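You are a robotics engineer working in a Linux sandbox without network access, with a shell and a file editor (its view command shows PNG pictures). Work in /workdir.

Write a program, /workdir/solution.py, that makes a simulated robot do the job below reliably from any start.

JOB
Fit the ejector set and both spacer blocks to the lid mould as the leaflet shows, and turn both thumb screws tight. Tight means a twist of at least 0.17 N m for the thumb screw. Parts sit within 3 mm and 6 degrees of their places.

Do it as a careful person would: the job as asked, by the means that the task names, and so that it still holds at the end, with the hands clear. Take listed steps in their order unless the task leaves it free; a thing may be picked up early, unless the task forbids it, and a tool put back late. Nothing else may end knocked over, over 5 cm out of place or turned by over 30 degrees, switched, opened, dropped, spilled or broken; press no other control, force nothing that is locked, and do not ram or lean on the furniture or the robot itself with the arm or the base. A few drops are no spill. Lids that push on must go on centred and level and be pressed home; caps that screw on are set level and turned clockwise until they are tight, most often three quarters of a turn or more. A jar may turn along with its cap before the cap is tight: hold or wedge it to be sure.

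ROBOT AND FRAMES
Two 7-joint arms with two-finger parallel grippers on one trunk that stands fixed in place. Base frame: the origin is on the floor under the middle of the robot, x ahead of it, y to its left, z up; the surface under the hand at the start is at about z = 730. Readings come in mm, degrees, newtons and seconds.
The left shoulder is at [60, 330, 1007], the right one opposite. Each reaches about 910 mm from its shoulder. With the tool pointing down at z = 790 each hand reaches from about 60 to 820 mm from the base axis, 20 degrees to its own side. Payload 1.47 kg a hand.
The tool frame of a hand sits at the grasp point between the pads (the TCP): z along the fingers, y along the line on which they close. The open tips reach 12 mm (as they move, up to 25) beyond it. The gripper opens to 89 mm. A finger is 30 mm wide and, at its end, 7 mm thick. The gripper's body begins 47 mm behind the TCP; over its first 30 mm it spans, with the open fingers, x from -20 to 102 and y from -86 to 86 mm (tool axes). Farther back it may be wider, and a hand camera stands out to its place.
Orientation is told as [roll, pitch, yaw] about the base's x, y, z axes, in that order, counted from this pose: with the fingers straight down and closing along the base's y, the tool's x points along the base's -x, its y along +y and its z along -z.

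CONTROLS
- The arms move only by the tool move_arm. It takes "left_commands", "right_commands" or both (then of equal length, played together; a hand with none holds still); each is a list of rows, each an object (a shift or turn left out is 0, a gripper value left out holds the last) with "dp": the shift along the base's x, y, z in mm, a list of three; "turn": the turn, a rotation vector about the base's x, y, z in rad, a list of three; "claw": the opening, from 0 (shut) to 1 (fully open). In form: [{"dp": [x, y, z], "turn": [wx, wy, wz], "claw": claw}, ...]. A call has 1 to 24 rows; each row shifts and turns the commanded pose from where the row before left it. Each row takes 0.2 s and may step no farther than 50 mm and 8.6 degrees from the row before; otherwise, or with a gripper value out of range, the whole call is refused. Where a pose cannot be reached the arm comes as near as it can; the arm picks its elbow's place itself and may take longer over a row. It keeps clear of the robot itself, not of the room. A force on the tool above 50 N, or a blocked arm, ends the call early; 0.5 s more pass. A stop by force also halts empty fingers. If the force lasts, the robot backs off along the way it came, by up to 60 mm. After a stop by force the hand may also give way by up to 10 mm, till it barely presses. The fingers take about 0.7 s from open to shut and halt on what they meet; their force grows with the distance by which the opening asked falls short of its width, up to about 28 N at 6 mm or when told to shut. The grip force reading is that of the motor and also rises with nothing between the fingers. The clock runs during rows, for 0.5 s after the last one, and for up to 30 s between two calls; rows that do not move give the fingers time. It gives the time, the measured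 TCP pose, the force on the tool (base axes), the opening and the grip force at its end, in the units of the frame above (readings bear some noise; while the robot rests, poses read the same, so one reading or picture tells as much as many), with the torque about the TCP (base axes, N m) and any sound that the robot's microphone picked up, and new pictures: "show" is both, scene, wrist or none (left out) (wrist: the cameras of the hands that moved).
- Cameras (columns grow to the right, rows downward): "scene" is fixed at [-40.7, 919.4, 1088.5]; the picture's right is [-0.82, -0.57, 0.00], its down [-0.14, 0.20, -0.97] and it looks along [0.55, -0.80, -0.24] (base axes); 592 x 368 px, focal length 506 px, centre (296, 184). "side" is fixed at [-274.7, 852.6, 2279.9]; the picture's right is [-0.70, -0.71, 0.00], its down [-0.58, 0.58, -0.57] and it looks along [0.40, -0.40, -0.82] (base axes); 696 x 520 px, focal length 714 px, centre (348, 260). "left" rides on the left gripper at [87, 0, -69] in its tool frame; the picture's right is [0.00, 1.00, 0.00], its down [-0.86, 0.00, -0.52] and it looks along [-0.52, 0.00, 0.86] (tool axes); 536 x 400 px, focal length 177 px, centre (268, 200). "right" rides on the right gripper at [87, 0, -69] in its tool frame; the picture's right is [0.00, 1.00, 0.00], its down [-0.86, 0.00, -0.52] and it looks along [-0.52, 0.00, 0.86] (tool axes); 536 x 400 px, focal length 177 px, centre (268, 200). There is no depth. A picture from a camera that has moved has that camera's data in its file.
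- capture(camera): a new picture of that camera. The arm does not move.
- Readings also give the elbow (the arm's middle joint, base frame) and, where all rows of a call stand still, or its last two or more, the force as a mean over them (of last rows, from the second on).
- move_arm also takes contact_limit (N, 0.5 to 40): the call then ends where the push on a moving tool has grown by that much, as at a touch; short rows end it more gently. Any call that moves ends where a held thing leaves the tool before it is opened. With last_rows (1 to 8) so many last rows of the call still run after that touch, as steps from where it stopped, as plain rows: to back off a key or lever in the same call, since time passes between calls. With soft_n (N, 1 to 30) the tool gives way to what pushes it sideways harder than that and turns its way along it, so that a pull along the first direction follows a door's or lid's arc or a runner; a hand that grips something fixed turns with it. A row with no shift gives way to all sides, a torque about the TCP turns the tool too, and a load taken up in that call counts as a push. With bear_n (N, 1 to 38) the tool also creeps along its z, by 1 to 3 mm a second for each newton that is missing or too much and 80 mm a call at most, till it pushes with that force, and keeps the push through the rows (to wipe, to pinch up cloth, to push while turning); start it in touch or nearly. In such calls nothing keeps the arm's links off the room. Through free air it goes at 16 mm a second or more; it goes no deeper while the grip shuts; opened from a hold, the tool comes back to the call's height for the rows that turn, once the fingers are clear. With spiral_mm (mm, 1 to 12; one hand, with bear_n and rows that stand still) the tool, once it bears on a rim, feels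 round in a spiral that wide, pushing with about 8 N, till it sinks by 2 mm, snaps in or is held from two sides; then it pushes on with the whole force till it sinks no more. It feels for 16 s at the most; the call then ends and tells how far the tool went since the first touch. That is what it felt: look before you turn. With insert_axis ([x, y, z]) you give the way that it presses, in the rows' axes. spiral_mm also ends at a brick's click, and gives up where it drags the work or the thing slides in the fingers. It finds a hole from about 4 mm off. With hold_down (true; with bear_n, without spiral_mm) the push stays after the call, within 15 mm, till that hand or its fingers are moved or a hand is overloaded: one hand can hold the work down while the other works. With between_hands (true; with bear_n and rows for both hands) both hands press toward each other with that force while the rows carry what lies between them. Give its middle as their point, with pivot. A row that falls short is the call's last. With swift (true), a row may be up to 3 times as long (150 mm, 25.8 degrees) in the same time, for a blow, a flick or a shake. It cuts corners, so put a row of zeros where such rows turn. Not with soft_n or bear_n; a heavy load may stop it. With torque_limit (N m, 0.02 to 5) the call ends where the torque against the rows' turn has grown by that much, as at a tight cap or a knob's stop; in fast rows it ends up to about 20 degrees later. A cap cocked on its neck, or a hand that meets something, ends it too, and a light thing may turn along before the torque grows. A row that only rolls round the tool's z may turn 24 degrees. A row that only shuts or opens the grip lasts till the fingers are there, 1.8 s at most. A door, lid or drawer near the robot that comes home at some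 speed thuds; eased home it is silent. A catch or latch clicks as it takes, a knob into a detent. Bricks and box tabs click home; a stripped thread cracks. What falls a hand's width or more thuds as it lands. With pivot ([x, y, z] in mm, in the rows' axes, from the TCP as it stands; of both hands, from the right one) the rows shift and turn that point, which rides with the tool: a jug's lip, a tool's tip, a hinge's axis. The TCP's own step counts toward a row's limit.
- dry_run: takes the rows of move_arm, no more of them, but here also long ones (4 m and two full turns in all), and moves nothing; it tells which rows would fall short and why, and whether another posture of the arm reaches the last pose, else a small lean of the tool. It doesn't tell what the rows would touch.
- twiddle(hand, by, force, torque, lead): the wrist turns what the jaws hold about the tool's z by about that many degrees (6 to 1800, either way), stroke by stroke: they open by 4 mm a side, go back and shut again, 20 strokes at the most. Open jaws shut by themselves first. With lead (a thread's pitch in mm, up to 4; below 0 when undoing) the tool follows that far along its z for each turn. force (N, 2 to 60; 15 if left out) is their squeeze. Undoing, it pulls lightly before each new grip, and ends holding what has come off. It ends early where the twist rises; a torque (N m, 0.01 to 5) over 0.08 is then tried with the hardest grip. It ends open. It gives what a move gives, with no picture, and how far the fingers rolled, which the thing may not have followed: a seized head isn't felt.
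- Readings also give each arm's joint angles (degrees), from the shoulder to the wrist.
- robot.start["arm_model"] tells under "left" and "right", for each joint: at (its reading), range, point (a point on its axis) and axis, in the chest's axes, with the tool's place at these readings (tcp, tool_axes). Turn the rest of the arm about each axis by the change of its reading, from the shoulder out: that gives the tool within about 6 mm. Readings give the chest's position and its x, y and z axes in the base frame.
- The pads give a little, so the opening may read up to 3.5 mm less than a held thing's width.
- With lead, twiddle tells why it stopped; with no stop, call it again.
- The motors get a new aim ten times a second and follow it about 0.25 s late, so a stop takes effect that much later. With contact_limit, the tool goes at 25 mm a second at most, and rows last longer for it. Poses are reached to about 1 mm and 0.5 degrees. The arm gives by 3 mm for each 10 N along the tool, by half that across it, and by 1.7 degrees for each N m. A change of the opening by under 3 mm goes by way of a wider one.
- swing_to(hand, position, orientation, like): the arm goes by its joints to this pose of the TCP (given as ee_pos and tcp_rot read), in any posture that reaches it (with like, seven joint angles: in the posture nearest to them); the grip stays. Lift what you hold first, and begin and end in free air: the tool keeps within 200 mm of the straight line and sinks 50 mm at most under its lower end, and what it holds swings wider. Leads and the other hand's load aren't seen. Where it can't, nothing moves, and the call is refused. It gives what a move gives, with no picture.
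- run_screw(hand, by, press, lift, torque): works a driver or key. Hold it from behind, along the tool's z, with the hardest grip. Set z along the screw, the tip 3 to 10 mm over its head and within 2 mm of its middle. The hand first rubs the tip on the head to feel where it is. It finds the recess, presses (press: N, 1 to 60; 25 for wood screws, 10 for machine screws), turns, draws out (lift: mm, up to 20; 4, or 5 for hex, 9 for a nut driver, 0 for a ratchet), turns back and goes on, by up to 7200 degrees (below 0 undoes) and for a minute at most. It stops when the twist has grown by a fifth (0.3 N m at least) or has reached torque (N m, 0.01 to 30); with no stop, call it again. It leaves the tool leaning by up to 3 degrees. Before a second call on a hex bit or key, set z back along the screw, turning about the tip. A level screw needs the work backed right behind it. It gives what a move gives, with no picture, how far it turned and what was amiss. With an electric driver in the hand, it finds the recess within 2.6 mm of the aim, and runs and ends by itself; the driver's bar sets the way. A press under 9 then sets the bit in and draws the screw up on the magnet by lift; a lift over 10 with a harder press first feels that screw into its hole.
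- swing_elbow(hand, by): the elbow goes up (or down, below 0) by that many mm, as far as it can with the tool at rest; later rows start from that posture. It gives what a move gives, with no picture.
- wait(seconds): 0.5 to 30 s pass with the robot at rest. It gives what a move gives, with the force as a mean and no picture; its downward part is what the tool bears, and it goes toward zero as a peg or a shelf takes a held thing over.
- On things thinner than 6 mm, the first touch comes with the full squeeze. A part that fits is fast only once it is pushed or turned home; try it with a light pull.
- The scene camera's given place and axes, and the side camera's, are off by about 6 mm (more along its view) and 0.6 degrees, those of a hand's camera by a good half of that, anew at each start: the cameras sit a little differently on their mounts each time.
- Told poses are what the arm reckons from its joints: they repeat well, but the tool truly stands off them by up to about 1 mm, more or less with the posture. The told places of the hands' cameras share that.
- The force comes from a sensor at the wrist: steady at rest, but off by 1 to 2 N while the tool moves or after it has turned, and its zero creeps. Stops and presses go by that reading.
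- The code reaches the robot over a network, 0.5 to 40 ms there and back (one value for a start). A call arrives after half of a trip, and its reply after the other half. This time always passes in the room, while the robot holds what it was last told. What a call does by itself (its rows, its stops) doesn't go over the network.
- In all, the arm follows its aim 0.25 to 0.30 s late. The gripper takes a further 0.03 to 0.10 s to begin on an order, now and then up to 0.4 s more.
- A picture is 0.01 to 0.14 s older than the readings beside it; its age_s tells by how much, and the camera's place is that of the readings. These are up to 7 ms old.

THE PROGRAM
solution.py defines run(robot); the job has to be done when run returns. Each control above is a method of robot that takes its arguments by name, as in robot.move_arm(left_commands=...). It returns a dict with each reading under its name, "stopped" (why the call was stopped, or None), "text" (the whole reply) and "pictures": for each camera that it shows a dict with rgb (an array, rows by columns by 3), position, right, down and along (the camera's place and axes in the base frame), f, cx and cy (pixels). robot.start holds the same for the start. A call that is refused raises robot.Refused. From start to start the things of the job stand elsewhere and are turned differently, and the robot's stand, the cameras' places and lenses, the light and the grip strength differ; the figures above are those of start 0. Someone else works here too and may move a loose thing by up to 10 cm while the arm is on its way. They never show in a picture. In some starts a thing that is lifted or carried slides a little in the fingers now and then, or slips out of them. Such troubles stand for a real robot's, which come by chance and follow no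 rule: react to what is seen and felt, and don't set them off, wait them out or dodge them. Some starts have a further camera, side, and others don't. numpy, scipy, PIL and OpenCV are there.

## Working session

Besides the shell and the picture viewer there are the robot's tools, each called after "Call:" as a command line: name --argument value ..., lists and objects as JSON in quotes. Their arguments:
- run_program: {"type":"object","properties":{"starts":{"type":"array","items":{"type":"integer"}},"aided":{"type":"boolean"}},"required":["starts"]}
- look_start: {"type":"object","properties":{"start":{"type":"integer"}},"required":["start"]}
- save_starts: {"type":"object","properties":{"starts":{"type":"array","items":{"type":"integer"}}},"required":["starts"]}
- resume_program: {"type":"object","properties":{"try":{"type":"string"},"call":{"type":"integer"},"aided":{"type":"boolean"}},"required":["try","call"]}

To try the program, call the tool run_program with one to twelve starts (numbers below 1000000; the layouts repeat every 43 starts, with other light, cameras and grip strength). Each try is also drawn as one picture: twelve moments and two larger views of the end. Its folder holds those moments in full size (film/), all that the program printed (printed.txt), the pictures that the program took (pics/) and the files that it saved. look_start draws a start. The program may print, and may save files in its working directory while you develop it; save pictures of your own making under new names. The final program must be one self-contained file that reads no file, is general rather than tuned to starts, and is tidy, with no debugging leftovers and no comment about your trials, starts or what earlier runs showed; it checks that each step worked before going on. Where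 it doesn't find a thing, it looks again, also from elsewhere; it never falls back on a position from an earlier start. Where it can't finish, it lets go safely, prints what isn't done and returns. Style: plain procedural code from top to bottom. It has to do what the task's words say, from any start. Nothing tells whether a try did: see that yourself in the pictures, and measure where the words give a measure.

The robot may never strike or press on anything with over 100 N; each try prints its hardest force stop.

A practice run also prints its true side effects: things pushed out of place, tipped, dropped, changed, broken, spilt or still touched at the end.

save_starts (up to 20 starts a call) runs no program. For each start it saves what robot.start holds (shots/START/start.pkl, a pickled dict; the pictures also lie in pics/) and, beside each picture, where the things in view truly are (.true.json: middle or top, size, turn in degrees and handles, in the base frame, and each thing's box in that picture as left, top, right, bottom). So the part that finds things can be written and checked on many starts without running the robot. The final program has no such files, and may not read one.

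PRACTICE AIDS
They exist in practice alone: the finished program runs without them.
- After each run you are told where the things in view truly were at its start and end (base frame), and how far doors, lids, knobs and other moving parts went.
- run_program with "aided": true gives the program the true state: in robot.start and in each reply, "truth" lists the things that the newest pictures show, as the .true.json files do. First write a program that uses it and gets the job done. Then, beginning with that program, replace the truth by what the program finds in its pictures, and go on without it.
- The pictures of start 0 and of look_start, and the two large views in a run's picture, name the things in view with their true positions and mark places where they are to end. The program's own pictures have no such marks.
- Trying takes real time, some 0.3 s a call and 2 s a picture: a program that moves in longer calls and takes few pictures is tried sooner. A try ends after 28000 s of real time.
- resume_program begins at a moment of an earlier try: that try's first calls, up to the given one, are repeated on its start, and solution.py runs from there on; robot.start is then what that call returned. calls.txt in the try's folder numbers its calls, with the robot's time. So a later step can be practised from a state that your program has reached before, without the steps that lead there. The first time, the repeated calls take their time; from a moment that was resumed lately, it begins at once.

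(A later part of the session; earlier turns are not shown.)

View /workdir/dev/a.png

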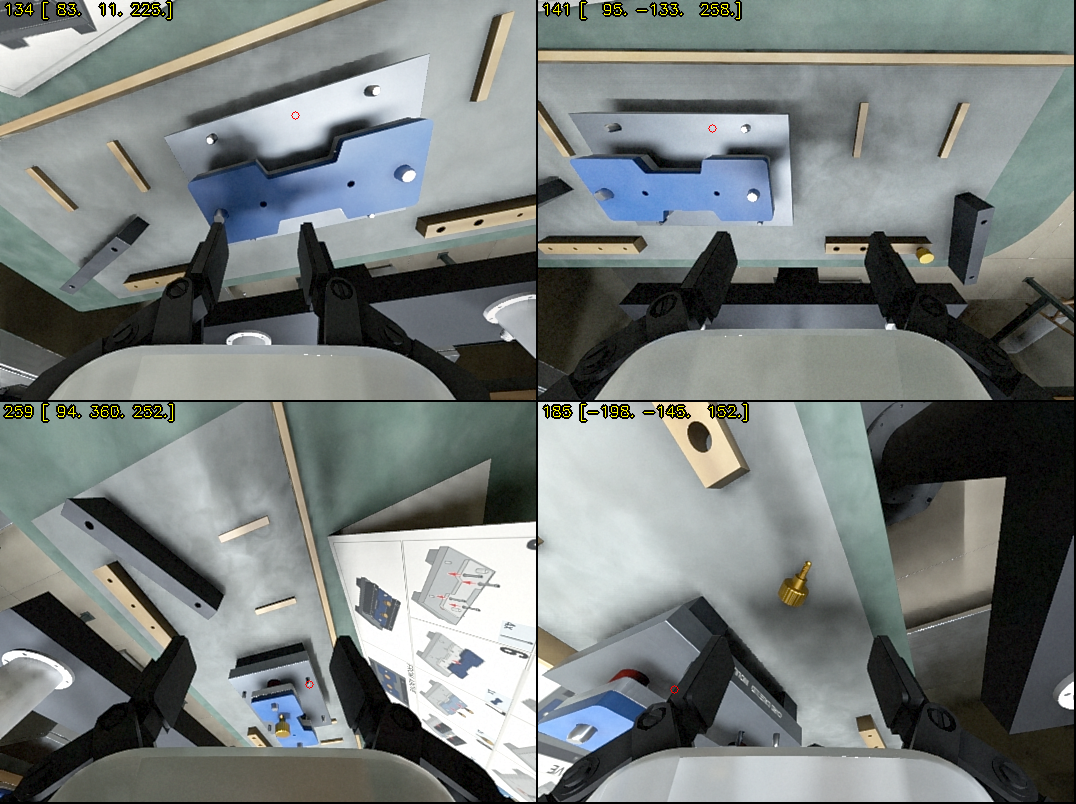

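```bash
cd /workdir; ls; wc -l src/*; cat dev/build.sh; cat src/00_head.py src/10_geometry.py src/15_shapes.py
```

```text
__pycache__
dev
pics
runs
shots
solution.py
src
start0
  131 src/00_head.py
   53 src/10_geometry.py
  203 src/15_shapes.py
  119 src/20_motion.py
   66 src/30_pictures.py
  120 src/35_fitting.py
  195 src/37_search.py
   81 src/40_calibrate.py
  212 src/50_planning.py
   98 src/55_travel.py
  177 src/60_finding.py
  330 src/70_handling.py
   33 src/90_run.py
 1818 total
#!/bin/bash
cd /workdir; cat src/*.py "$@" dev/wrap.py > solution.py; python3 dev/lint.py solution.py
"""Fits the ejector set and both spacer blocks to the lid mould, in the leaflet's order.

Lengths are in mm and angles in degrees. Poses are 4 x 4 matrices in the base frame unless named
otherwise. The mould's frame lies in the middle of its foot, x away from the robot and y along it.
A part's frame lies in the middle of its underside, as the part stands when it is fitted.
"""

import functools
import itertools

import cv2
import numpy as np
from scipy import ndimage
from scipy.optimize import least_squares
from scipy.spatial.transform import Rotation

# ---------------------------------------------------------------- the robot

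UP = np.array([0.0, 0.0, 1.0])
POINTING_DOWN = np.diag([-1.0, 1.0, -1.0])
HANDS = ("left", "right")
SHOULDER = {"left": np.array([60.0, 330.0, 1007.0]), "right": np.array([60.0, -330.0, 1007.0])}
WRIST_BEHIND_TCP = 247.0
WRIST_REACH = (215.0, 714.0)
FULL_OPENING = 89.0
HALF_FINGER = 15.0
RELEASE_ROOM = 9.0

# ---------------------------------------------------------------- the kit

TABLE_Z = 730.0
BOARD_THICKNESS = 12.0
MOULD_TOP = 52.0
PILLAR_SPOTS = [(0, 78), (0, -78)]
PIN_SPOTS = [(26, -48), (26, 48), (-26, -48), (-26, 48)]
SCREW_SPOTS = [(0, 38), (0, -38)]
SPACER_SPOTS = [(62, 0), (-62, 0)]
DOWEL_SPOTS = [(0, 70), (0, -70)]
MOULD_HOLES = [(*spot, 6.3) for spot in PILLAR_SPOTS] + [(*spot, 3.5) for spot in PIN_SPOTS]

# Solids are (round or not, x, y, half size in x, half size in y, lowest z, highest z).
FIXTURES = [
    (False, 100, 0, 345, 590, -50, -BOARD_THICKNESS),                       # table
    (False, -40, 0, 170, 440, -BOARD_THICKNESS, 0),                         # board
    (False, 125, 0, 5, 440, 0, 24),                                         # its rail
    (False, 0, 0, 75, 115, 0, MOULD_TOP),                                   # mould
    (False, -155, 270, 13, 89, 0, 22),                                      # rack of the pins
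    (False, -155, -270, 13, 98, 0, 22),                                     # rack of pillars and screws
    *[(False, 50, y, 35, 5, 0, 9) for y in (-333, -207, 207, 333)],         # battens under the plates
    *[(True, x, y, 4, 4, MOULD_TOP, 65) for x, _ in SPACER_SPOTS for _, y in DOWEL_SPOTS],
]
LEAFLET = [(False, 260 + 18 * step, 0, 100, 300, -12, 18 + 30 * step) for step in range(9)]

PLATE_RIM = [(37, 33), (37, 92), (34, 95), (-34, 95), (-37, 92), (-37, 33), (-22, 27.5), (-22, -27.5),
             (-37, -33), (-37, -92), (-34, -95), (34, -95), (37, -92), (37, -33), (22, -27.5), (22, 27.5)]
PLATE_SOLIDS = [(False, 0, 63, 37, 32, 0, 10), (False, 0, -63, 37, 32, 0, 10), (False, 0, 0, 22, 31, 0, 10)]
PLATE_HOLES = [(*spot, 6.4) for spot in PILLAR_SPOTS] + [(*spot, 3.2) for spot in SCREW_SPOTS]

# In the leaflet's order.
# stores: where the kit keeps such parts.  spots, level: where they belong.
# travel: the way down from first meeting their counterpart.  mates: their points that must line up.
# holds: for fitting, best first, as (height on the part, width there, reach of the finger tips past it).
# other holds: further ones, for getting them out of a tight spot.
# drops: heights over their place from which they may slide home by themselves.
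# rests: turns about their y in which they come to lie.  asides: turns about y and x for laying them down.
PARTS = {
    "guide pillar": {
        "solids": [(True, 0, 0, 4.5, 4.5, 0, 3), (True, 0, 0, 6, 6, 3, 67), (True, 0, 0, 4.5, 4.5, 67, 70)],
        "rings": [(4.5, 0), (4.5, 70)], "holes": [], "height": 70, "either end up": True,
        "stores": [(-155, -192, 0), (-155, -242, 0)], "spots": PILLAR_SPOTS, "level": 30, "travel": 22,
        "mates": [(0, 0)], "holds": [(57, 12, 13), (61, 12, 9)], "other holds": [(35, 12, 8)],
        "drops": [0, 6], "rests": [90, 90, 90, 0], "asides": [(90, 0), (0, 0)]},
    "spring sleeve": {
        "solids": [(True, 0, 0, 12.5, 12.5, 0, 20)],
        "rings": [(12.25, 0.5), (12.1, 20)], "holes": [(0, 0, 6.6)], "height": 20, "either end up": True,
        "stores": [], "spots": PILLAR_SPOTS, "level": 52, "travel": 48,
        "mates": [(0, 0)], "holds": [(11.5, 25, 8.5), (14, 25, 6)], "other holds": [],
        "drops": [0, 6, 12, 20, 28], "rests": [0, 90], "asides": [(0, 0), (90, 0)]},
    "pin plate": {
        "solids": PLATE_SOLIDS, "rim": PLATE_RIM,
        "holes": PLATE_HOLES + [(*spot, 5.4) for spot in PIN_SPOTS], "height": 10, "either end up": False,
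        "stores": [(50, 270, 9)], "spots": [(0, 0)], "level": 72, "travel": 28,
        "mates": PILLAR_SPOTS, "holds": [(5, 44, 11), (5, 44, 7), (5.7, 44, 4.2)], "other holds": [],
        "drops": [0], "rests": [0], "asides": [(0, 0)]},
    "ejector pin": {
        "solids": [(True, 0, 0, 2.5, 2.5, 0, 68), (True, 0, 0, 5, 5, 68, 72)],
        "rings": [(2, 0), (5, 68), (4.7, 72)], "holes": [], "height": 72, "either end up": False,
        "stores": [(-155, y, 0) for y in (201, 247, 293, 339)], "spots": PIN_SPOTS, "level": 10, "travel": 68,
        "mates": [(0, 0)], "holds": [(70, 10, 14)], "other holds": [(48, 5, 8), (22, 5, 8)],
        "drops": [22, 30, 38], "rests": [88, 88, 88, 88, 0, 180], "asides": [(88, 0), (60, 0)]},
    "back plate": {
        "solids": PLATE_SOLIDS, "rim": PLATE_RIM,
        "holes": PLATE_HOLES, "height": 10, "either end up": False,
        "stores": [(50, -270, 9)], "spots": [(0, 0)], "level": 82, "travel": 18,
        "mates": PILLAR_SPOTS, "holds": [(5, 44, 9), (5.7, 44, 4.2)], "other holds": [],
        "drops": [0, 6], "rests": [0], "asides": [(0, 0)]},
    "thumb screw": {
        "solids": [(True, 0, 0, 2.5, 2.5, 0, 15), (True, 0, 0, 5.5, 5.5, 15, 25), (True, 0, 0, 12.3, 12.3, 25, 38)],
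        "rings": [(2, 0), (5.5, 15), (12.3, 25), (12, 38)], "holes": [], "height": 38, "either end up": False,
        "stores": [(-155, -294, 7), (-155, -348, 7)], "spots": SCREW_SPOTS, "level": 81, "travel": 11,
        "mates": [(0, 0)], "holds": [(31.5, 25, 10.5)], "other holds": [(18, 11, 8)],
        "drops": [0], "rests": [90, 90, 68, 68, 0, 180], "asides": [(90, 0), (60, 0)]},
    "spacer block": {
        "solids": [(False, 0, 0, 11, 95, 0, 48)], "rim": [(11, 95), (-11, 95), (-11, -95), (11, -95)],
        "holes": [(*spot, 4.6) for spot in DOWEL_SPOTS], "height": 48, "either end up": True,
        "stores": [], "spots": SPACER_SPOTS, "level": 52, "travel": 13,
        "mates": DOWEL_SPOTS, "holds": [(35, 22, 13), (39, 22, 9)], "other holds": [],
        "drops": [0], "rests": [0, 90], "asides": [(0, 0), (0, 90), (90, 0)]},
}
RACKED = ("guide pillar", "ejector pin", "thumb screw")
SCREW_SEAT = 77.0
SCREW_LEAD = 1.0
SCREW_TORQUE = 0.25

# ---------------------------------------------------------------- looking for parts

TABLE_AREA = np.array([[-245, -540], [118, 540]])
SURVEYS = [[(-180, 110, 0), (-170, 360, 0), (5, 370, 0), (5, 130, 0)],
           [(-90, 0, 60), (-200, 200, 60), (-110, 420, 40), (60, 280, 70), (60, 220, -70), (-90, 300, -70)]]

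STATE = {}


class Trouble(Exception):
    """A step did not work out and may be tried again."""


class Impossible(Exception):
    """The job cannot be finished."""


# ---------------------------------------------------------------- geometry

def unit(vector):
    vector = np.asarray(vector, float)
    return vector / np.maximum(np.linalg.norm(vector, axis=-1, keepdims=True), 1e-9)


def turn_about(axis, degrees):
    return Rotation.from_rotvec(unit(axis) * np.radians(degrees)).as_matrix()


def turn_between(a, b):
    """The shortest turn from one direction to another, as a rotation vector."""
    normal = np.cross(a, b)
    return unit(normal) * np.arctan2(np.linalg.norm(normal), np.dot(a, b))


def frame(place=(0, 0, 0), axes=np.eye(3)):
    pose = np.eye(4)
    pose[:3, :3], pose[:3, 3] = axes, place
    return pose


def inverse(pose):
    return frame(-pose[:3, 3] @ pose[:3, :3], pose[:3, :3].T)


def apply(pose, points):
    return np.asarray(points, float) @ pose[:3, :3].T + pose[:3, 3]


def moved(pose, way):
    return frame(pose[:3, 3] + way, pose[:3, :3])


def at_height(pose, z):
    return moved(pose, UP * (z - pose[2, 3]))


def nudged(pose, change):
    """The pose after a shift (mm) and a turn (degrees), both in its own axes."""
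    return pose @ frame(change[:3], Rotation.from_rotvec(change[3:6], degrees=True).as_matrix())


def pose_gap(a, b):
    turn = Rotation.from_matrix(a[:3, :3].T @ b[:3, :3]).magnitude()
    return np.linalg.norm(a[:3, 3] - b[:3, 3]), np.degrees(turn)


def heading_of(vector):
    return np.degrees(np.arctan2(vector[1], vector[0]))


# ---------------------------------------------------------------- shapes

def solid_distance(solid, points):
    """Distance from points to a solid, below 0 inside it."""
    round_solid, x, y, half_x, half_y, low, high = solid
    offset = points - [x, y, (low + high) / 2]
    beyond = np.abs(offset) - [half_x, half_y, (high - low) / 2]
    if round_solid:
        beyond = np.stack([np.hypot(offset[..., 0], offset[..., 1]) - half_x, beyond[..., 2]], -1)
    return np.linalg.norm(np.maximum(beyond, 0), axis=-1) + np.minimum(beyond.max(-1), 0)


def distance_to(bodies, points, limit=25.0):
    """Distance, up to a limit, from points to the nearest of some (pose, solids)."""
    distance, columns = np.full(len(points), limit), points.T.copy()
    corners = np.array(list(itertools.product(*zip(columns.min(1), columns.max(1)))))
    for pose, solids in bodies:
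        back, sizes = inverse(pose), np.array(solids)
        low = np.column_stack([sizes[:, 1:3] - sizes[:, 3:5], sizes[:, 5]]) - limit
        high = np.column_stack([sizes[:, 1:3] + sizes[:, 3:5], sizes[:, 6]]) + limit
        bounds = apply(back, corners)
        close = np.flatnonzero(((bounds.max(0) > low) & (bounds.min(0) < high)).all(1))
        local = back[:3, :3] @ columns + back[:3, 3:] if len(close) else None
        for i in close:
            near = np.flatnonzero(((local > low[i, :, None]) & (local < high[i, :, None])).all(0))
            distance[near] = np.minimum(distance[near], solid_distance(solids[i], local[:, near].T))
    return distance


def surroundings(without=None):
    """The fixtures and all parts whose place is known, but for one, as (pose, solids)."""
    return [(STATE["mould"], FIXTURES)] + [(part["pose"], PARTS[part["kind"]]["solids"]) for part in STATE["parts"]
                                           if part is not without and part["pose"] is not None]


def skin(solids, spacing):
    """Points all over the surfaces of some solids."""
    clouds = []
    for round_solid, x, y, half_x, half_y, low, high in solids:
        half = np.array([half_x, half_y, (high - low) / 2])
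        cube = np.stack(np.meshgrid(*[np.linspace(-1, 1, int(2 * h / spacing) + 2) for h in half]), -1).reshape(-1, 3)
        cube = cube[np.abs(cube).max(1) == 1]
        if round_solid:
            cube[:, :2] = unit(cube[:, :2]) * np.abs(cube[:, :2]).max(1, keepdims=True)
        clouds.append(cube * half + [x, y, (low + high) / 2])
    return np.concatenate(clouds)


def cells_of(places):
    """Row and column in a height map for some x and y."""
    return (places - np.float32(STATE["mould"][:2, 3] - [400, 700])) / 2


def height_map(bodies, drop=5.0):
    """The height of the highest of some bodies round the mould, in cells of 2 mm; beside the table it drops."""
    points = grid(frame(STATE["mould"][:3, 3]), 400, 700, 2.0)
    heights = np.full(points.shape[:2], STATE["mould"][2, 3] - BOARD_THICKNESS - drop, np.float32)
    for pose, solids in bodies:
        for solid in solids:
            cloud = apply(pose, skin([(False, *solid[1:])], 5000.0) if pose[2, 2] > 0.999 else skin([solid], 1.4))
            cells = np.clip(np.round(cells_of(cloud[:, :2])).astype(int), 0, np.array(heights.shape) - 1)
            if pose[2, 2] > 0.999:
                window = tuple(map(slice, cells.min(0), cells.max(0) + 1))
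                inside = solid_distance(solid, apply(inverse(pose), points[window]) * [1, 1, 0] + UP * (solid[6] - 1.5)) < -1
                np.maximum(heights[window], pose[2, 3] + solid[6], out=heights[window], where=inside)
            else:
                np.maximum.at(heights, tuple(cells.T), cloud[:, 2])
    return heights


def height_under(heights, places):
    return sample(heights, cells_of(places)[..., ::-1], float(heights.min()), cv2.INTER_NEAREST)


def finger_reach(opening):
    """How far the finger tips stand out beyond the TCP; they swing on links of 55 mm."""
    return np.sqrt(55.0 ** 2 - (opening / 2 - 8.9) ** 2) - 30.0


def gripper_solids(opening):
    tip = finger_reach(opening)
    solids = [(False, 0, 0, 20, 50, -77, -47), (False, 84, 0, 18, 24, -95, -47),
              (False, 55, 0, 25, 12, -130, -80), (False, 0, 0, 40, 62, -130, -77), (True, 0, 0, 48, 48, -230, -130)]
    for side in (1, -1):
        for thickness, half_width, start, end in ((7.5, HALF_FINGER, 0, 20), (15, HALF_FINGER, 20, 44), (38, 18, 44, 100)):
            solids.append((False, 0, side * (opening + thickness) / 2, half_width, thickness / 2, tip - end, tip - start))
    return solids


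@functools.cache
def gripper_skin(opening):
    return skin(gripper_solids(opening), 6.0)


@functools.cache
def part_skin(kind):
    return skin(PARTS[kind]["solids"], 6.0)


def clearance(tool, opening, bodies):
    """The least distance, up to 12 mm, between a gripper and the leaflet or some bodies."""
    for every in (17, 1):
        gap = distance_to(bodies + [(STATE["mould"], LEAFLET)], apply(tool, gripper_skin(opening)[::every]), 12.0).min()
        if gap < 0:
            break
    return gap


def is_round(kind):
    return "rim" not in PARTS[kind]


def middle_of(kind, pose):
    return apply(pose, UP * PARTS[kind]["height"] / 2)


def first_hit(bodies, eye, points, margin=0.0):
    """At which share of the way from an eye to each point some bodies, grown by a margin, begin."""
    share = np.full(len(points), 1e3)
    for pose, solids in bodies:
        start = apply(inverse(pose), eye)
        way = (apply(inverse(pose), points) - start + 1e-7).T.copy()
        for round_solid, x, y, half_x, half_y, low, high in solids:
            offset = (start - [x, y, (low + high) / 2])[:, None]
            half = np.array([[half_x], [half_y], [(high - low) / 2]]) + margin
            middle, span = -offset / way, half / np.abs(way)
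            enter, leave = (middle - span).max(0), (middle + span).min(0)
            if round_solid:
                scale = (way[:2] ** 2).sum(0)
                nearest = -(offset[:2] * way[:2]).sum(0) / scale
                chord = np.sqrt(np.maximum(nearest ** 2 - ((offset[:2] ** 2).sum() - half[0] ** 2) / scale, 0))
                enter, leave = np.maximum(enter, nearest - chord), np.minimum(leave, nearest + chord)
            share = np.where(np.maximum(enter, 0) < leave, np.minimum(share, enter), share)
    return share


def straight_edge(start, end, faces, spacing, most=500):
    """Short pieces of an edge: rows of middle, course and the normals of the two faces that meet there."""
    start, end = np.array(start, float), np.array(end, float)
    count = min(int(np.linalg.norm(end - start) / spacing) + 1, most)
    shares = (np.arange(count)[:, None] + 0.5) / count
    return np.stack(np.broadcast_arrays(start + shares * (end - start), (end - start) / count, *faces), 1)


def round_edge(x, y, z, radius, faces_up, is_hole=False, spacing=1.3):
    angles = np.linspace(0, 2 * np.pi, int(2 * np.pi * radius / spacing), endpoint=False)
    spokes = np.stack([np.cos(angles), np.sin(angles), 0 * angles], 1)
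    face = UP if faces_up else -UP
    return np.stack(np.broadcast_arrays([x, y, z] + radius * spokes, spacing * np.cross(UP, spokes),
                                        face, face if is_hole else spokes), 1)


def prism_edges(rim, low, high, spacing, most=500):
    corners = np.array([[x, y, 0.0] for x, y in rim])
    outward = unit(np.cross(corners - np.roll(corners, 1, 0), UP))
    edges = []
    for i, corner in enumerate(corners):
        for z, face in ((low, -UP), (high, UP)):
            edges.append(straight_edge(corners[i - 1] + z * UP, corner + z * UP, (face, outward[i]), spacing, most))
        if high - low > 20:
            edges.append(straight_edge(corners[i - 1] + low * UP, corners[i - 1] + high * UP, outward[[i - 1, i]], 4.0))
    return edges


@functools.cache
def edges_of(kind):
    """All edges of a part; the flanks of a round one are those seen from its x side."""
    shape = PARTS[kind]
    edges = [round_edge(x, y, z, radius, z > 0, True) for x, y, radius in shape["holes"] for z in (0, shape["height"])]
    if not is_round(kind):
        return np.concatenate(edges + prism_edges(shape["rim"], 0, shape["height"], 2.5, 24))
    edges += [round_edge(0, 0, z, radius, z == shape["height"]) for radius, z in shape["rings"]]
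    for _, _, _, radius, _, low, high in shape["solids"]:
        edges += [straight_edge((0, y, low), (0, y, high), [(1, 0, 0)] * 2, 2.0) for y in (radius, -radius)]
    return np.concatenate(edges)


@functools.cache
def fixture_edges():
    edges = [round_edge(x, y, MOULD_TOP, radius, True) for x, y, radius in MOULD_HOLES]
    for round_solid, x, y, a, b, low, high in FIXTURES[1:]:
        if not round_solid:
            edges += prism_edges([(x + a, y + b), (x - a, y + b), (x - a, y - b), (x + a, y - b)], low, high, 4.0)
    return np.concatenate(edges)


def facing(kind, poses, eye):
    """Turns about a part's own z that bring its edges into the form in which an eye sees them."""
    turns = np.tile(np.eye(3), (len(poses), 1, 1))
    if is_round(kind):
        x, y = unit(np.einsum("nji,nj->ni", poses[:, :3, :2], eye - poses[:, :3, 3]) + 1e-6).T
        turns[:, :2, :2] = np.moveaxis([[x, -y], [y, x]], 2, 0)
    return turns


def outline(kind, pose, eye, others=()):
    """The middles and the courses of the pieces of a part's edges that an eye can see."""
    edges = edges_of(kind) @ facing(kind, pose[None], eye)[0].T
    edges = edges[first_hit([(pose, PARTS[kind]["solids"])], eye, apply(pose, edges[:, 0]), -0.25) > 1]
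    edges = edges[first_hit(others, eye, apply(pose, edges[:, 0]), -1.5) > 1]
    return edges[:, 0], edges[:, 1]
```

```bash
cd /workdir; cat src/20_motion.py src/50_planning.py
```

```text
# ---------------------------------------------------------------- moving the arms

def order(name, **arguments):
    """Calls a control of the robot and keeps its readings."""
    reply = getattr(STATE["robot"], name)(**arguments)
    if "left_ee_pos" in reply:
        STATE["reading"] = reply
    return reply


def reading(hand, name):
    return np.array(STATE["reading"][f"{hand}_{name}"], float)


def tool_pose(hand):
    """The pose read, less the small offset by which this arm disagrees with the other."""
    axes = Rotation.from_euler("xyz", reading(hand, "tcp_rot"), degrees=True).as_matrix()
    return STATE["offset"][hand] @ frame(reading(hand, "ee_pos"), axes @ POINTING_DOWN)


def tool_axes(yaw, lean=0.0):
    """Fingers down and turned by yaw; a lean over 0 lifts the camera's side."""
    return turn_about(UP, yaw) @ turn_about([0, 1, 0], lean) @ POINTING_DOWN


def bearing(hand, place):
    return np.degrees(np.arctan2(place[1] - SHOULDER[hand][1], place[0] - SHOULDER[hand][0]))


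def yaw_and_tilt(hand, pose):
    """The tool's yaw, within the one turn that the wrist allows there, and its tilt vector."""
    tilt = turn_between(-UP, pose[:3, 2])
    level = Rotation.from_rotvec(-tilt).apply(pose[:3, 0])
    start = bearing(hand, pose[:3, 3])
    return start + (np.degrees(np.arctan2(-level[1], -level[0])) - start) % 360, tilt


def poses_between(hand, start, end, step=40.0, angle=7.5):
    (yaw0, tilt0), (yaw1, tilt1) = yaw_and_tilt(hand, start), yaw_and_tilt(hand, end)
    if abs(yaw1 - yaw0) > 345:
        yaw1 -= 360 * np.sign(yaw1 - yaw0)
    turn = abs(yaw1 - yaw0) + np.degrees(np.linalg.norm(tilt1 - tilt0))
    way = end[:3, 3] - start[:3, 3]
    count = int(np.ceil(max(np.linalg.norm(way) / step, turn / angle, 1)))
    return [frame(start[:3, 3] + way * share,
                  Rotation.from_rotvec(tilt0 + (tilt1 - tilt0) * share).as_matrix()
                  @ tool_axes(yaw0 + (yaw1 - yaw0) * share))
            for share in np.arange(1, count + 1) / count]


def rows_through(hand, goals, step=40.0, angle=7.5):
    poses = [tool_pose(hand)]
    for goal in goals:
        poses += poses_between(hand, poses[-1], goal, step, angle)
    return [{"dp": (b[:3, 3] - a[:3, 3]).tolist(),
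             "turn": Rotation.from_matrix(b[:3, :3] @ a[:3, :3].T).as_rotvec().tolist()}
            for a, b in zip(poses, poses[1:])]


def play(hand, rows, **options):
    """Runs any number of rows. Returns why they were stopped, or None."""
    for first in range(0, len(rows), 24):
        reply = order("move_arm", **{f"{hand}_commands": rows[first:first + 24]}, **options)
        part = STATE["held"][hand]
        if part is not None and ("left the tool" in reply["text"] or reading(hand, "width") < 0.4 * part["width"]):
            STATE["held"][hand] = None
            lose(part, tool_pose(hand)[:3, 3])
            raise Trouble(f"the {part['kind']} left the fingers")
        if reply["stopped"]:
            return reply["stopped"]
    return None


def lose(part, near):
    """Notes that a part has to be looked for."""
    part.update({"pose": None, "near": near, "spot": None})


def still(count):
    return [{"dp": [0.0, 0.0, 0.0]} for _ in range(count)]


def go(hand, *goals, opening=None, step=40.0, **options):
    """Goes through some poses. Returns why it was stopped, or None."""
    for first in range(0, len(goals), 16):
        rows = rows_through(hand, goals[first:first + 16], step)
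        if opening is not None:
            rows[0]["claw"] = float(min(opening / FULL_OPENING, 1.0))
        stopped = play(hand, rows, **options)
        if stopped:
            return stopped
    return None


def shift(hand, way, step=40.0, rest=0, **options):
    count = int(np.ceil(max(np.linalg.norm(way) / step, 1)))
    rows = [{"dp": (np.array(way, float) / count).tolist()} for _ in range(count)]
    return play(hand, rows + still(rest), **options)


def set_opening(hand, opening):
    play(hand, [{"claw": float(np.clip(opening / FULL_OPENING, 0.0, 1.0))}] + still(2))
    return float(reading(hand, "width"))


def swing(hand, pose):
    """Goes to a pose by the joints, with the elbow up. False if the robot refuses."""
    sign = 1 if hand == "right" else -1
    heading = bearing(hand, pose[:3, 3])
    wrist = 180 + heading - yaw_and_tilt(hand, pose)[0]
    angles = Rotation.from_matrix(pose[:3, :3] @ POINTING_DOWN).as_euler("xyz", degrees=True)
    try:
        order("swing_to", hand=hand, position=pose[:3, 3].tolist(), orientation=angles.tolist(),
              like=[float(sign * heading), 0, 0, 110, 0, 70, float(sign * wrist)])
    except STATE["robot"].Refused:
        return False
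    return True


# ---------------------------------------------------------------- planning

def reach_cost(hand, pose):
    """How awkward a tool pose is for an arm; infinite where it cannot be had."""
    distance = np.linalg.norm(apply(pose, [0, 0, -WRIST_BEHIND_TCP]) - SHOULDER[hand])
    if not WRIST_REACH[0] < distance < WRIST_REACH[1]:
        return np.inf
    twist = abs(yaw_and_tilt(hand, pose)[0] - bearing(hand, pose[:3, 3]) - 180)
    if twist > 160:
        return np.inf
    across = -pose[1, 3] * np.sign(SHOULDER[hand][1])
    return max(distance - 660, 0) / 15 + max(270 - distance, 0) / 20 + (twist / 110) ** 4 + max(across + 100, 0) / 150


def tilt_cost(tools):
    return np.degrees(np.arccos(np.clip(-tools[..., 2, 2], -1, 1))) / 11 + 8 * np.abs(tools[..., 2, 1])


def room_cost(tool, openings, bodies):
    gap = min(clearance(tool, opening, bodies) for opening in openings)
    return np.inf if gap < 0.8 else max(6 / gap - 1, 0)


def symmetries(kind):
    return np.array([frame(axes=turn_about(UP, yaw)) for yaw in range(0, 360, 15 if is_round(kind) else 180)])


def tidied(kind, pose):
    """The same placing of a part, told with its z up where it has no top, and a round one's y level."""
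    if PARTS[kind]["either end up"] and pose[2, 2] < 0:
        pose = pose @ end_for_end(kind)
    if is_round(kind) and abs(pose[2, 2]) < 0.97:
        pose = pose @ frame(axes=turn_about(UP, heading_of(pose[2, :2])))
    return pose


def end_for_end(kind):
    return frame(UP * PARTS[kind]["height"], turn_about([0, 1, 0], 180))


@functools.cache
def grips(kind, for_fitting):
    """Ways to hold a part, as (cost, the tool's pose in the part's frame, the width between the fingers)."""
    shape, ways = PARTS[kind], []
    shifts = (0, 20, -20, 40, -40) if kind == "spacer block" else (0,)
    for lean, along, aside in itertools.product(range(-165, 181, 15), shifts, (0, 6, -6, 11, -11)):
        if aside and (not is_round(kind) or lean == 0):
            continue
        cost = abs(along) / 12 + abs(aside) / 5
        axes = tool_axes(0 if is_round(kind) else 90, lean)
        for rank, (height, width, reach) in enumerate(shape["holds"] + ([] if for_fitting else shape["other holds"])):
            for depth in {reach, *((8.0, 5.5, 4.0, 2.8) if is_round(kind) and abs(lean) >= 30 else ())}:
                place = [0, along, height] + axes @ [aside, 0, depth - finger_reach(width)]
                ways.append((cost + 1.5 * rank + max(16 / depth - 2, 0), frame(place, axes), width))
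        if not for_fitting and "plate" not in kind and abs(lean) <= 45 and not along:
            for side, depth in itertools.product((90, -90), (12, 9, 5)):
                axes = turn_about(UP, 90) @ turn_about([1, 0, 0], side) @ tool_axes(0, lean)
                place = UP * shape["height"] / 2 + axes @ [aside, 0, depth - finger_reach(shape["height"])]
                ways += [(cost + 4 + (12 - depth) / 3 + out / 3, frame(place - out * unit(axes[:, 2] * [1, 0, 0]), axes), shape["height"])
                         for out in ((0,) if is_round(kind) else (0, 4, 8))]
    return ways


def is_refused(hand, tool):
    return any(hand == other and np.linalg.norm(tool[:3, 3] - pose[:3, 3]) < 25 and np.abs(tool - pose)[:3, :3].max() < 0.15
               for other, pose in STATE["refused"])


def best_stand(hand, poses, grip, variants, bodies, steepest, lift, like=None):
    """Of some poses of a part, the one where a grip is had best, as (cost, pose, variant).

    A variant is (cost, the openings that need room, the height by which the tool is raised).
    It is better for the tool to be turned like the pose `like`.
    """
    tools = poses @ grip
    choices = []
    for i in np.flatnonzero((-tools[:, 2, 2] > np.cos(np.radians(steepest))) & (np.abs(tools[:, 2, 1]) < 0.65)):
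        cost = tilt_cost(tools[i]) + max(reach_cost(hand, tools[i]), reach_cost(hand, moved(tools[i], lift * UP)))
        if like is not None:
            cost += abs(yaw_and_tilt(hand, tools[i])[0] - yaw_and_tilt(hand, like)[0]) / 100
        if cost < np.inf and not is_refused(hand, tools[i]):
            choices += [(cost + variant[0], i, variant) for variant in variants]
    best = (np.inf, None, None)
    for cost, i, variant in sorted(choices):
        if cost > best[0] - 0.3:
            break
        cost += room_cost(moved(tools[i], variant[2] * UP), variant[1], bodies)
        if cost < best[0]:
            best = (cost, poses[i], variant)
    return best


def best_plan(part, targets, for_fitting):
    """The best hand, grip and poses by which a part gets to one of some poses, or None."""
    kind, shape, others = part["kind"], PARTS[part["kind"]], surroundings(part)
    starts = part["pose"] @ symmetries(kind)
    if shape["either end up"]:
        starts = np.concatenate([starts, starts @ end_for_end(kind)])
    ways = [(cost + tilt_cost(starts @ grip).min() + tilt_cost(targets @ grip).min(), cost, grip, width)
            for cost, grip, width in grips(kind, for_fitting)]
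    least, plan = 30.0, None
    for bound, cost, grip, width in sorted(ways, key=lambda way: way[0]):
        if bound > least - 1:
            break
        if clearance(part["pose"] @ grip, width + 10, [(part["pose"], shape["solids"])]) < 3:
            continue
        openings = [(extra, (width + room, width), 0) for extra, room in ((0, 24), (0.7, 14), (2, 8)) if width + room < 89]
        heights = shape["drops"] if for_fitting else (0, 4, 8, 12) if kind in RACKED else (0,)
        drops = [((drop - heights[0]) / (6 if for_fitting else 2), (width + RELEASE_ROOM, width), drop) for drop in heights]
        for hand, choices in itertools.product(HANDS, [starts] if is_round(kind) else starts[:, None]):
            pick_cost, start, opening = best_stand(hand, choices, grip, openings, others, 64, 50)
            if cost + pick_cost < least:
                place_cost, target, drop = best_stand(hand, targets, grip, drops, others,
                                                      92 if for_fitting else 64, shape["travel"] + 8, start @ grip)
                if cost + pick_cost + place_cost < least:
                    least = cost + pick_cost + place_cost
                    plan = {"hand": hand, "grip": grip, "width": width, "start": start, "opening": opening[1][0],
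                            "target": target, "drop": drop[2]}
    dbg("plan", kind, least, plan and (plan["hand"], plan["width"], plan["opening"], plan["drop"], plan["grip"][:3, 3].round(1).tolist(), [(round(yaw_and_tilt(plan["hand"], plan[e] @ plan["grip"])[0]), np.degrees(yaw_and_tilt(plan["hand"], plan[e] @ plan["grip"])[1]).round().tolist()) for e in ("start", "target")]))
    return plan


def within_reach(hand, goals):
    """Asks the robot whether an arm gets through some poses."""
    text = order("dry_run", **{f"{hand}_commands": rows_through(hand, goals, 300.0, 45.0)})["text"]
    return "fall short" not in text


def plan_move(part, targets, for_fitting):
    """The best plan that the robot says it can follow, or None."""
    STATE["refused"] = []
    for _ in range(12):
        plan = best_plan(part, targets, for_fitting) if len(targets) else None
        if plan is None:
            break
        hand, pick, place = plan["hand"], plan["start"] @ plan["grip"], plan["target"] @ plan["grip"]
        take_turn(hand)
        way = [moved(pick, 60 * UP), pick, moved(pick, 60 * UP), moved(place, PARTS[part["kind"]]["travel"] * UP),
               moved(place, plan["drop"] * UP)]
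        if not within_reach(hand, way[:2]):
            STATE["refused"].append((hand, pick))
        elif not within_reach(hand, way):
            STATE["refused"].append((hand, place))
        else:
            return plan
    return None


def resting_places(part, turns):
    """Poses of a part on free stretches of the board, away from its edge, after turns about y and x."""
    kind, mould = part["kind"], STATE["mould"]
    others = [(mould, FIXTURES[2:])] + surroundings(part)[1:]
    spots = grid(mould @ frame([-40, 0, 5]), 120, 390, 15.0).reshape(-1, 3)
    room = np.minimum(distance_to(others, spots, 70.0), apply(inverse(mould), spots)[:, 0] + 205)
    room -= 0.05 * np.linalg.norm(spots - part["pose"][:3, 3], axis=1)
    rest = Rotation.from_euler("yx", turns, degrees=True).as_matrix()
    poses = []
    for _ in range(2):
        spot = spots[room.argmax()]
        room[np.linalg.norm(spots - spot, axis=1) < 150] = -np.inf
        for yaw, roll in itertools.product(range(0, 360, 30), (0, 180)):
            pose = frame(spot, turn_about(UP, yaw) @ rest @ turn_about(UP, roll)) @ frame(-UP * PARTS[kind]["height"] / 2)
            pose = moved(pose, UP * (mould[2, 3] - apply(pose, part_skin(kind))[:, 2].min()))
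            if distance_to(others, apply(pose, part_skin(kind))).min() > 20:
                poses.append(pose)
    return np.array(poses)


def ways_out(part):
    """Level shifts that a part is free to make, first those that take it farthest into the open."""
    others, cloud = surroundings(part), apply(part["pose"], part_skin(part["kind"]))
    heights = height_map(others, 150.0)
    crowd = ndimage.gaussian_filter(np.float32(heights > cloud[:, 2].min() + 6), 8)
    crowd += 3 * ndimage.gaussian_filter(np.float32(heights < TABLE_Z - 50), 30)
    ways = []
    for heading in range(0, 360, 15):
        for length in range(5, 165, 5):
            way = turn_about(UP, heading) @ [length, 0, 0]
            if distance_to(others, cloud + way + 2 * UP).min() < -2:
                break
            if length % 20 == 0:
                ways.append((height_under(crowd, (cloud + way)[None, :, :2]).mean() + length / 1500, way))
    return [way for _, way in sorted(ways, key=lambda choice: choice[0])]


def plan_push(part):
    """A hand, a pose of its shut fingers beside a part, and the way along which they push it; or None."""
    kind, others, random = part["kind"], surroundings(part), STATE["random"]
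    body = [(part["pose"], PARTS[kind]["solids"])]
    points = apply(part["pose"], part_skin(kind) * ([0, 0, 1] if is_round(kind) else 1))
    for way in ways_out(part):
        choices = []
        for point in random.choice(points, 300):
            askew = Rotation.from_rotvec(random.normal(0, 18, 3) * (random.random(3) < 0.35), degrees=True).as_matrix()
            axes = tool_axes(heading_of(way) + 90 * random.integers(4)) @ askew
            tool = frame(point - axes @ [13 * random.integers(-1, 2), 5.5 * random.integers(-1, 2), finger_reach(0) - 0.5], axes)
            if min(clearance(moved(tool, share * way), 0, others) for share in (0, 0.5)) < 1.5:
                continue
            while distance_to(body, apply(tool, gripper_skin(0))).min() < 2.5:
                tool = moved(tool, -3 * unit(way))
            path = [15 * UP, 35 * UP, *np.outer(np.linspace(0, 1, 9), way)]
            if all(clearance(moved(tool, step), 0, others) > 1.5 for step in path):
                beside = np.linalg.norm(np.cross(point - middle_of(kind, part["pose"]), unit(way)))
                choices += [(max(reach_cost(hand, moved(tool, step)) for step in path) + beside / 5 + tilt_cost(tool), hand, tool)
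                            for hand in HANDS]
        cost, hand, tool = min(choices, key=lambda choice: choice[0], default=(np.inf, None, None))
        if cost < np.inf:
            dbg("pushplan", kind, cost, hand, way, tool[:3, 3] - STATE["mould"][:3, 3], tool[:3, 2])
            return hand, tool, way
    return None
```

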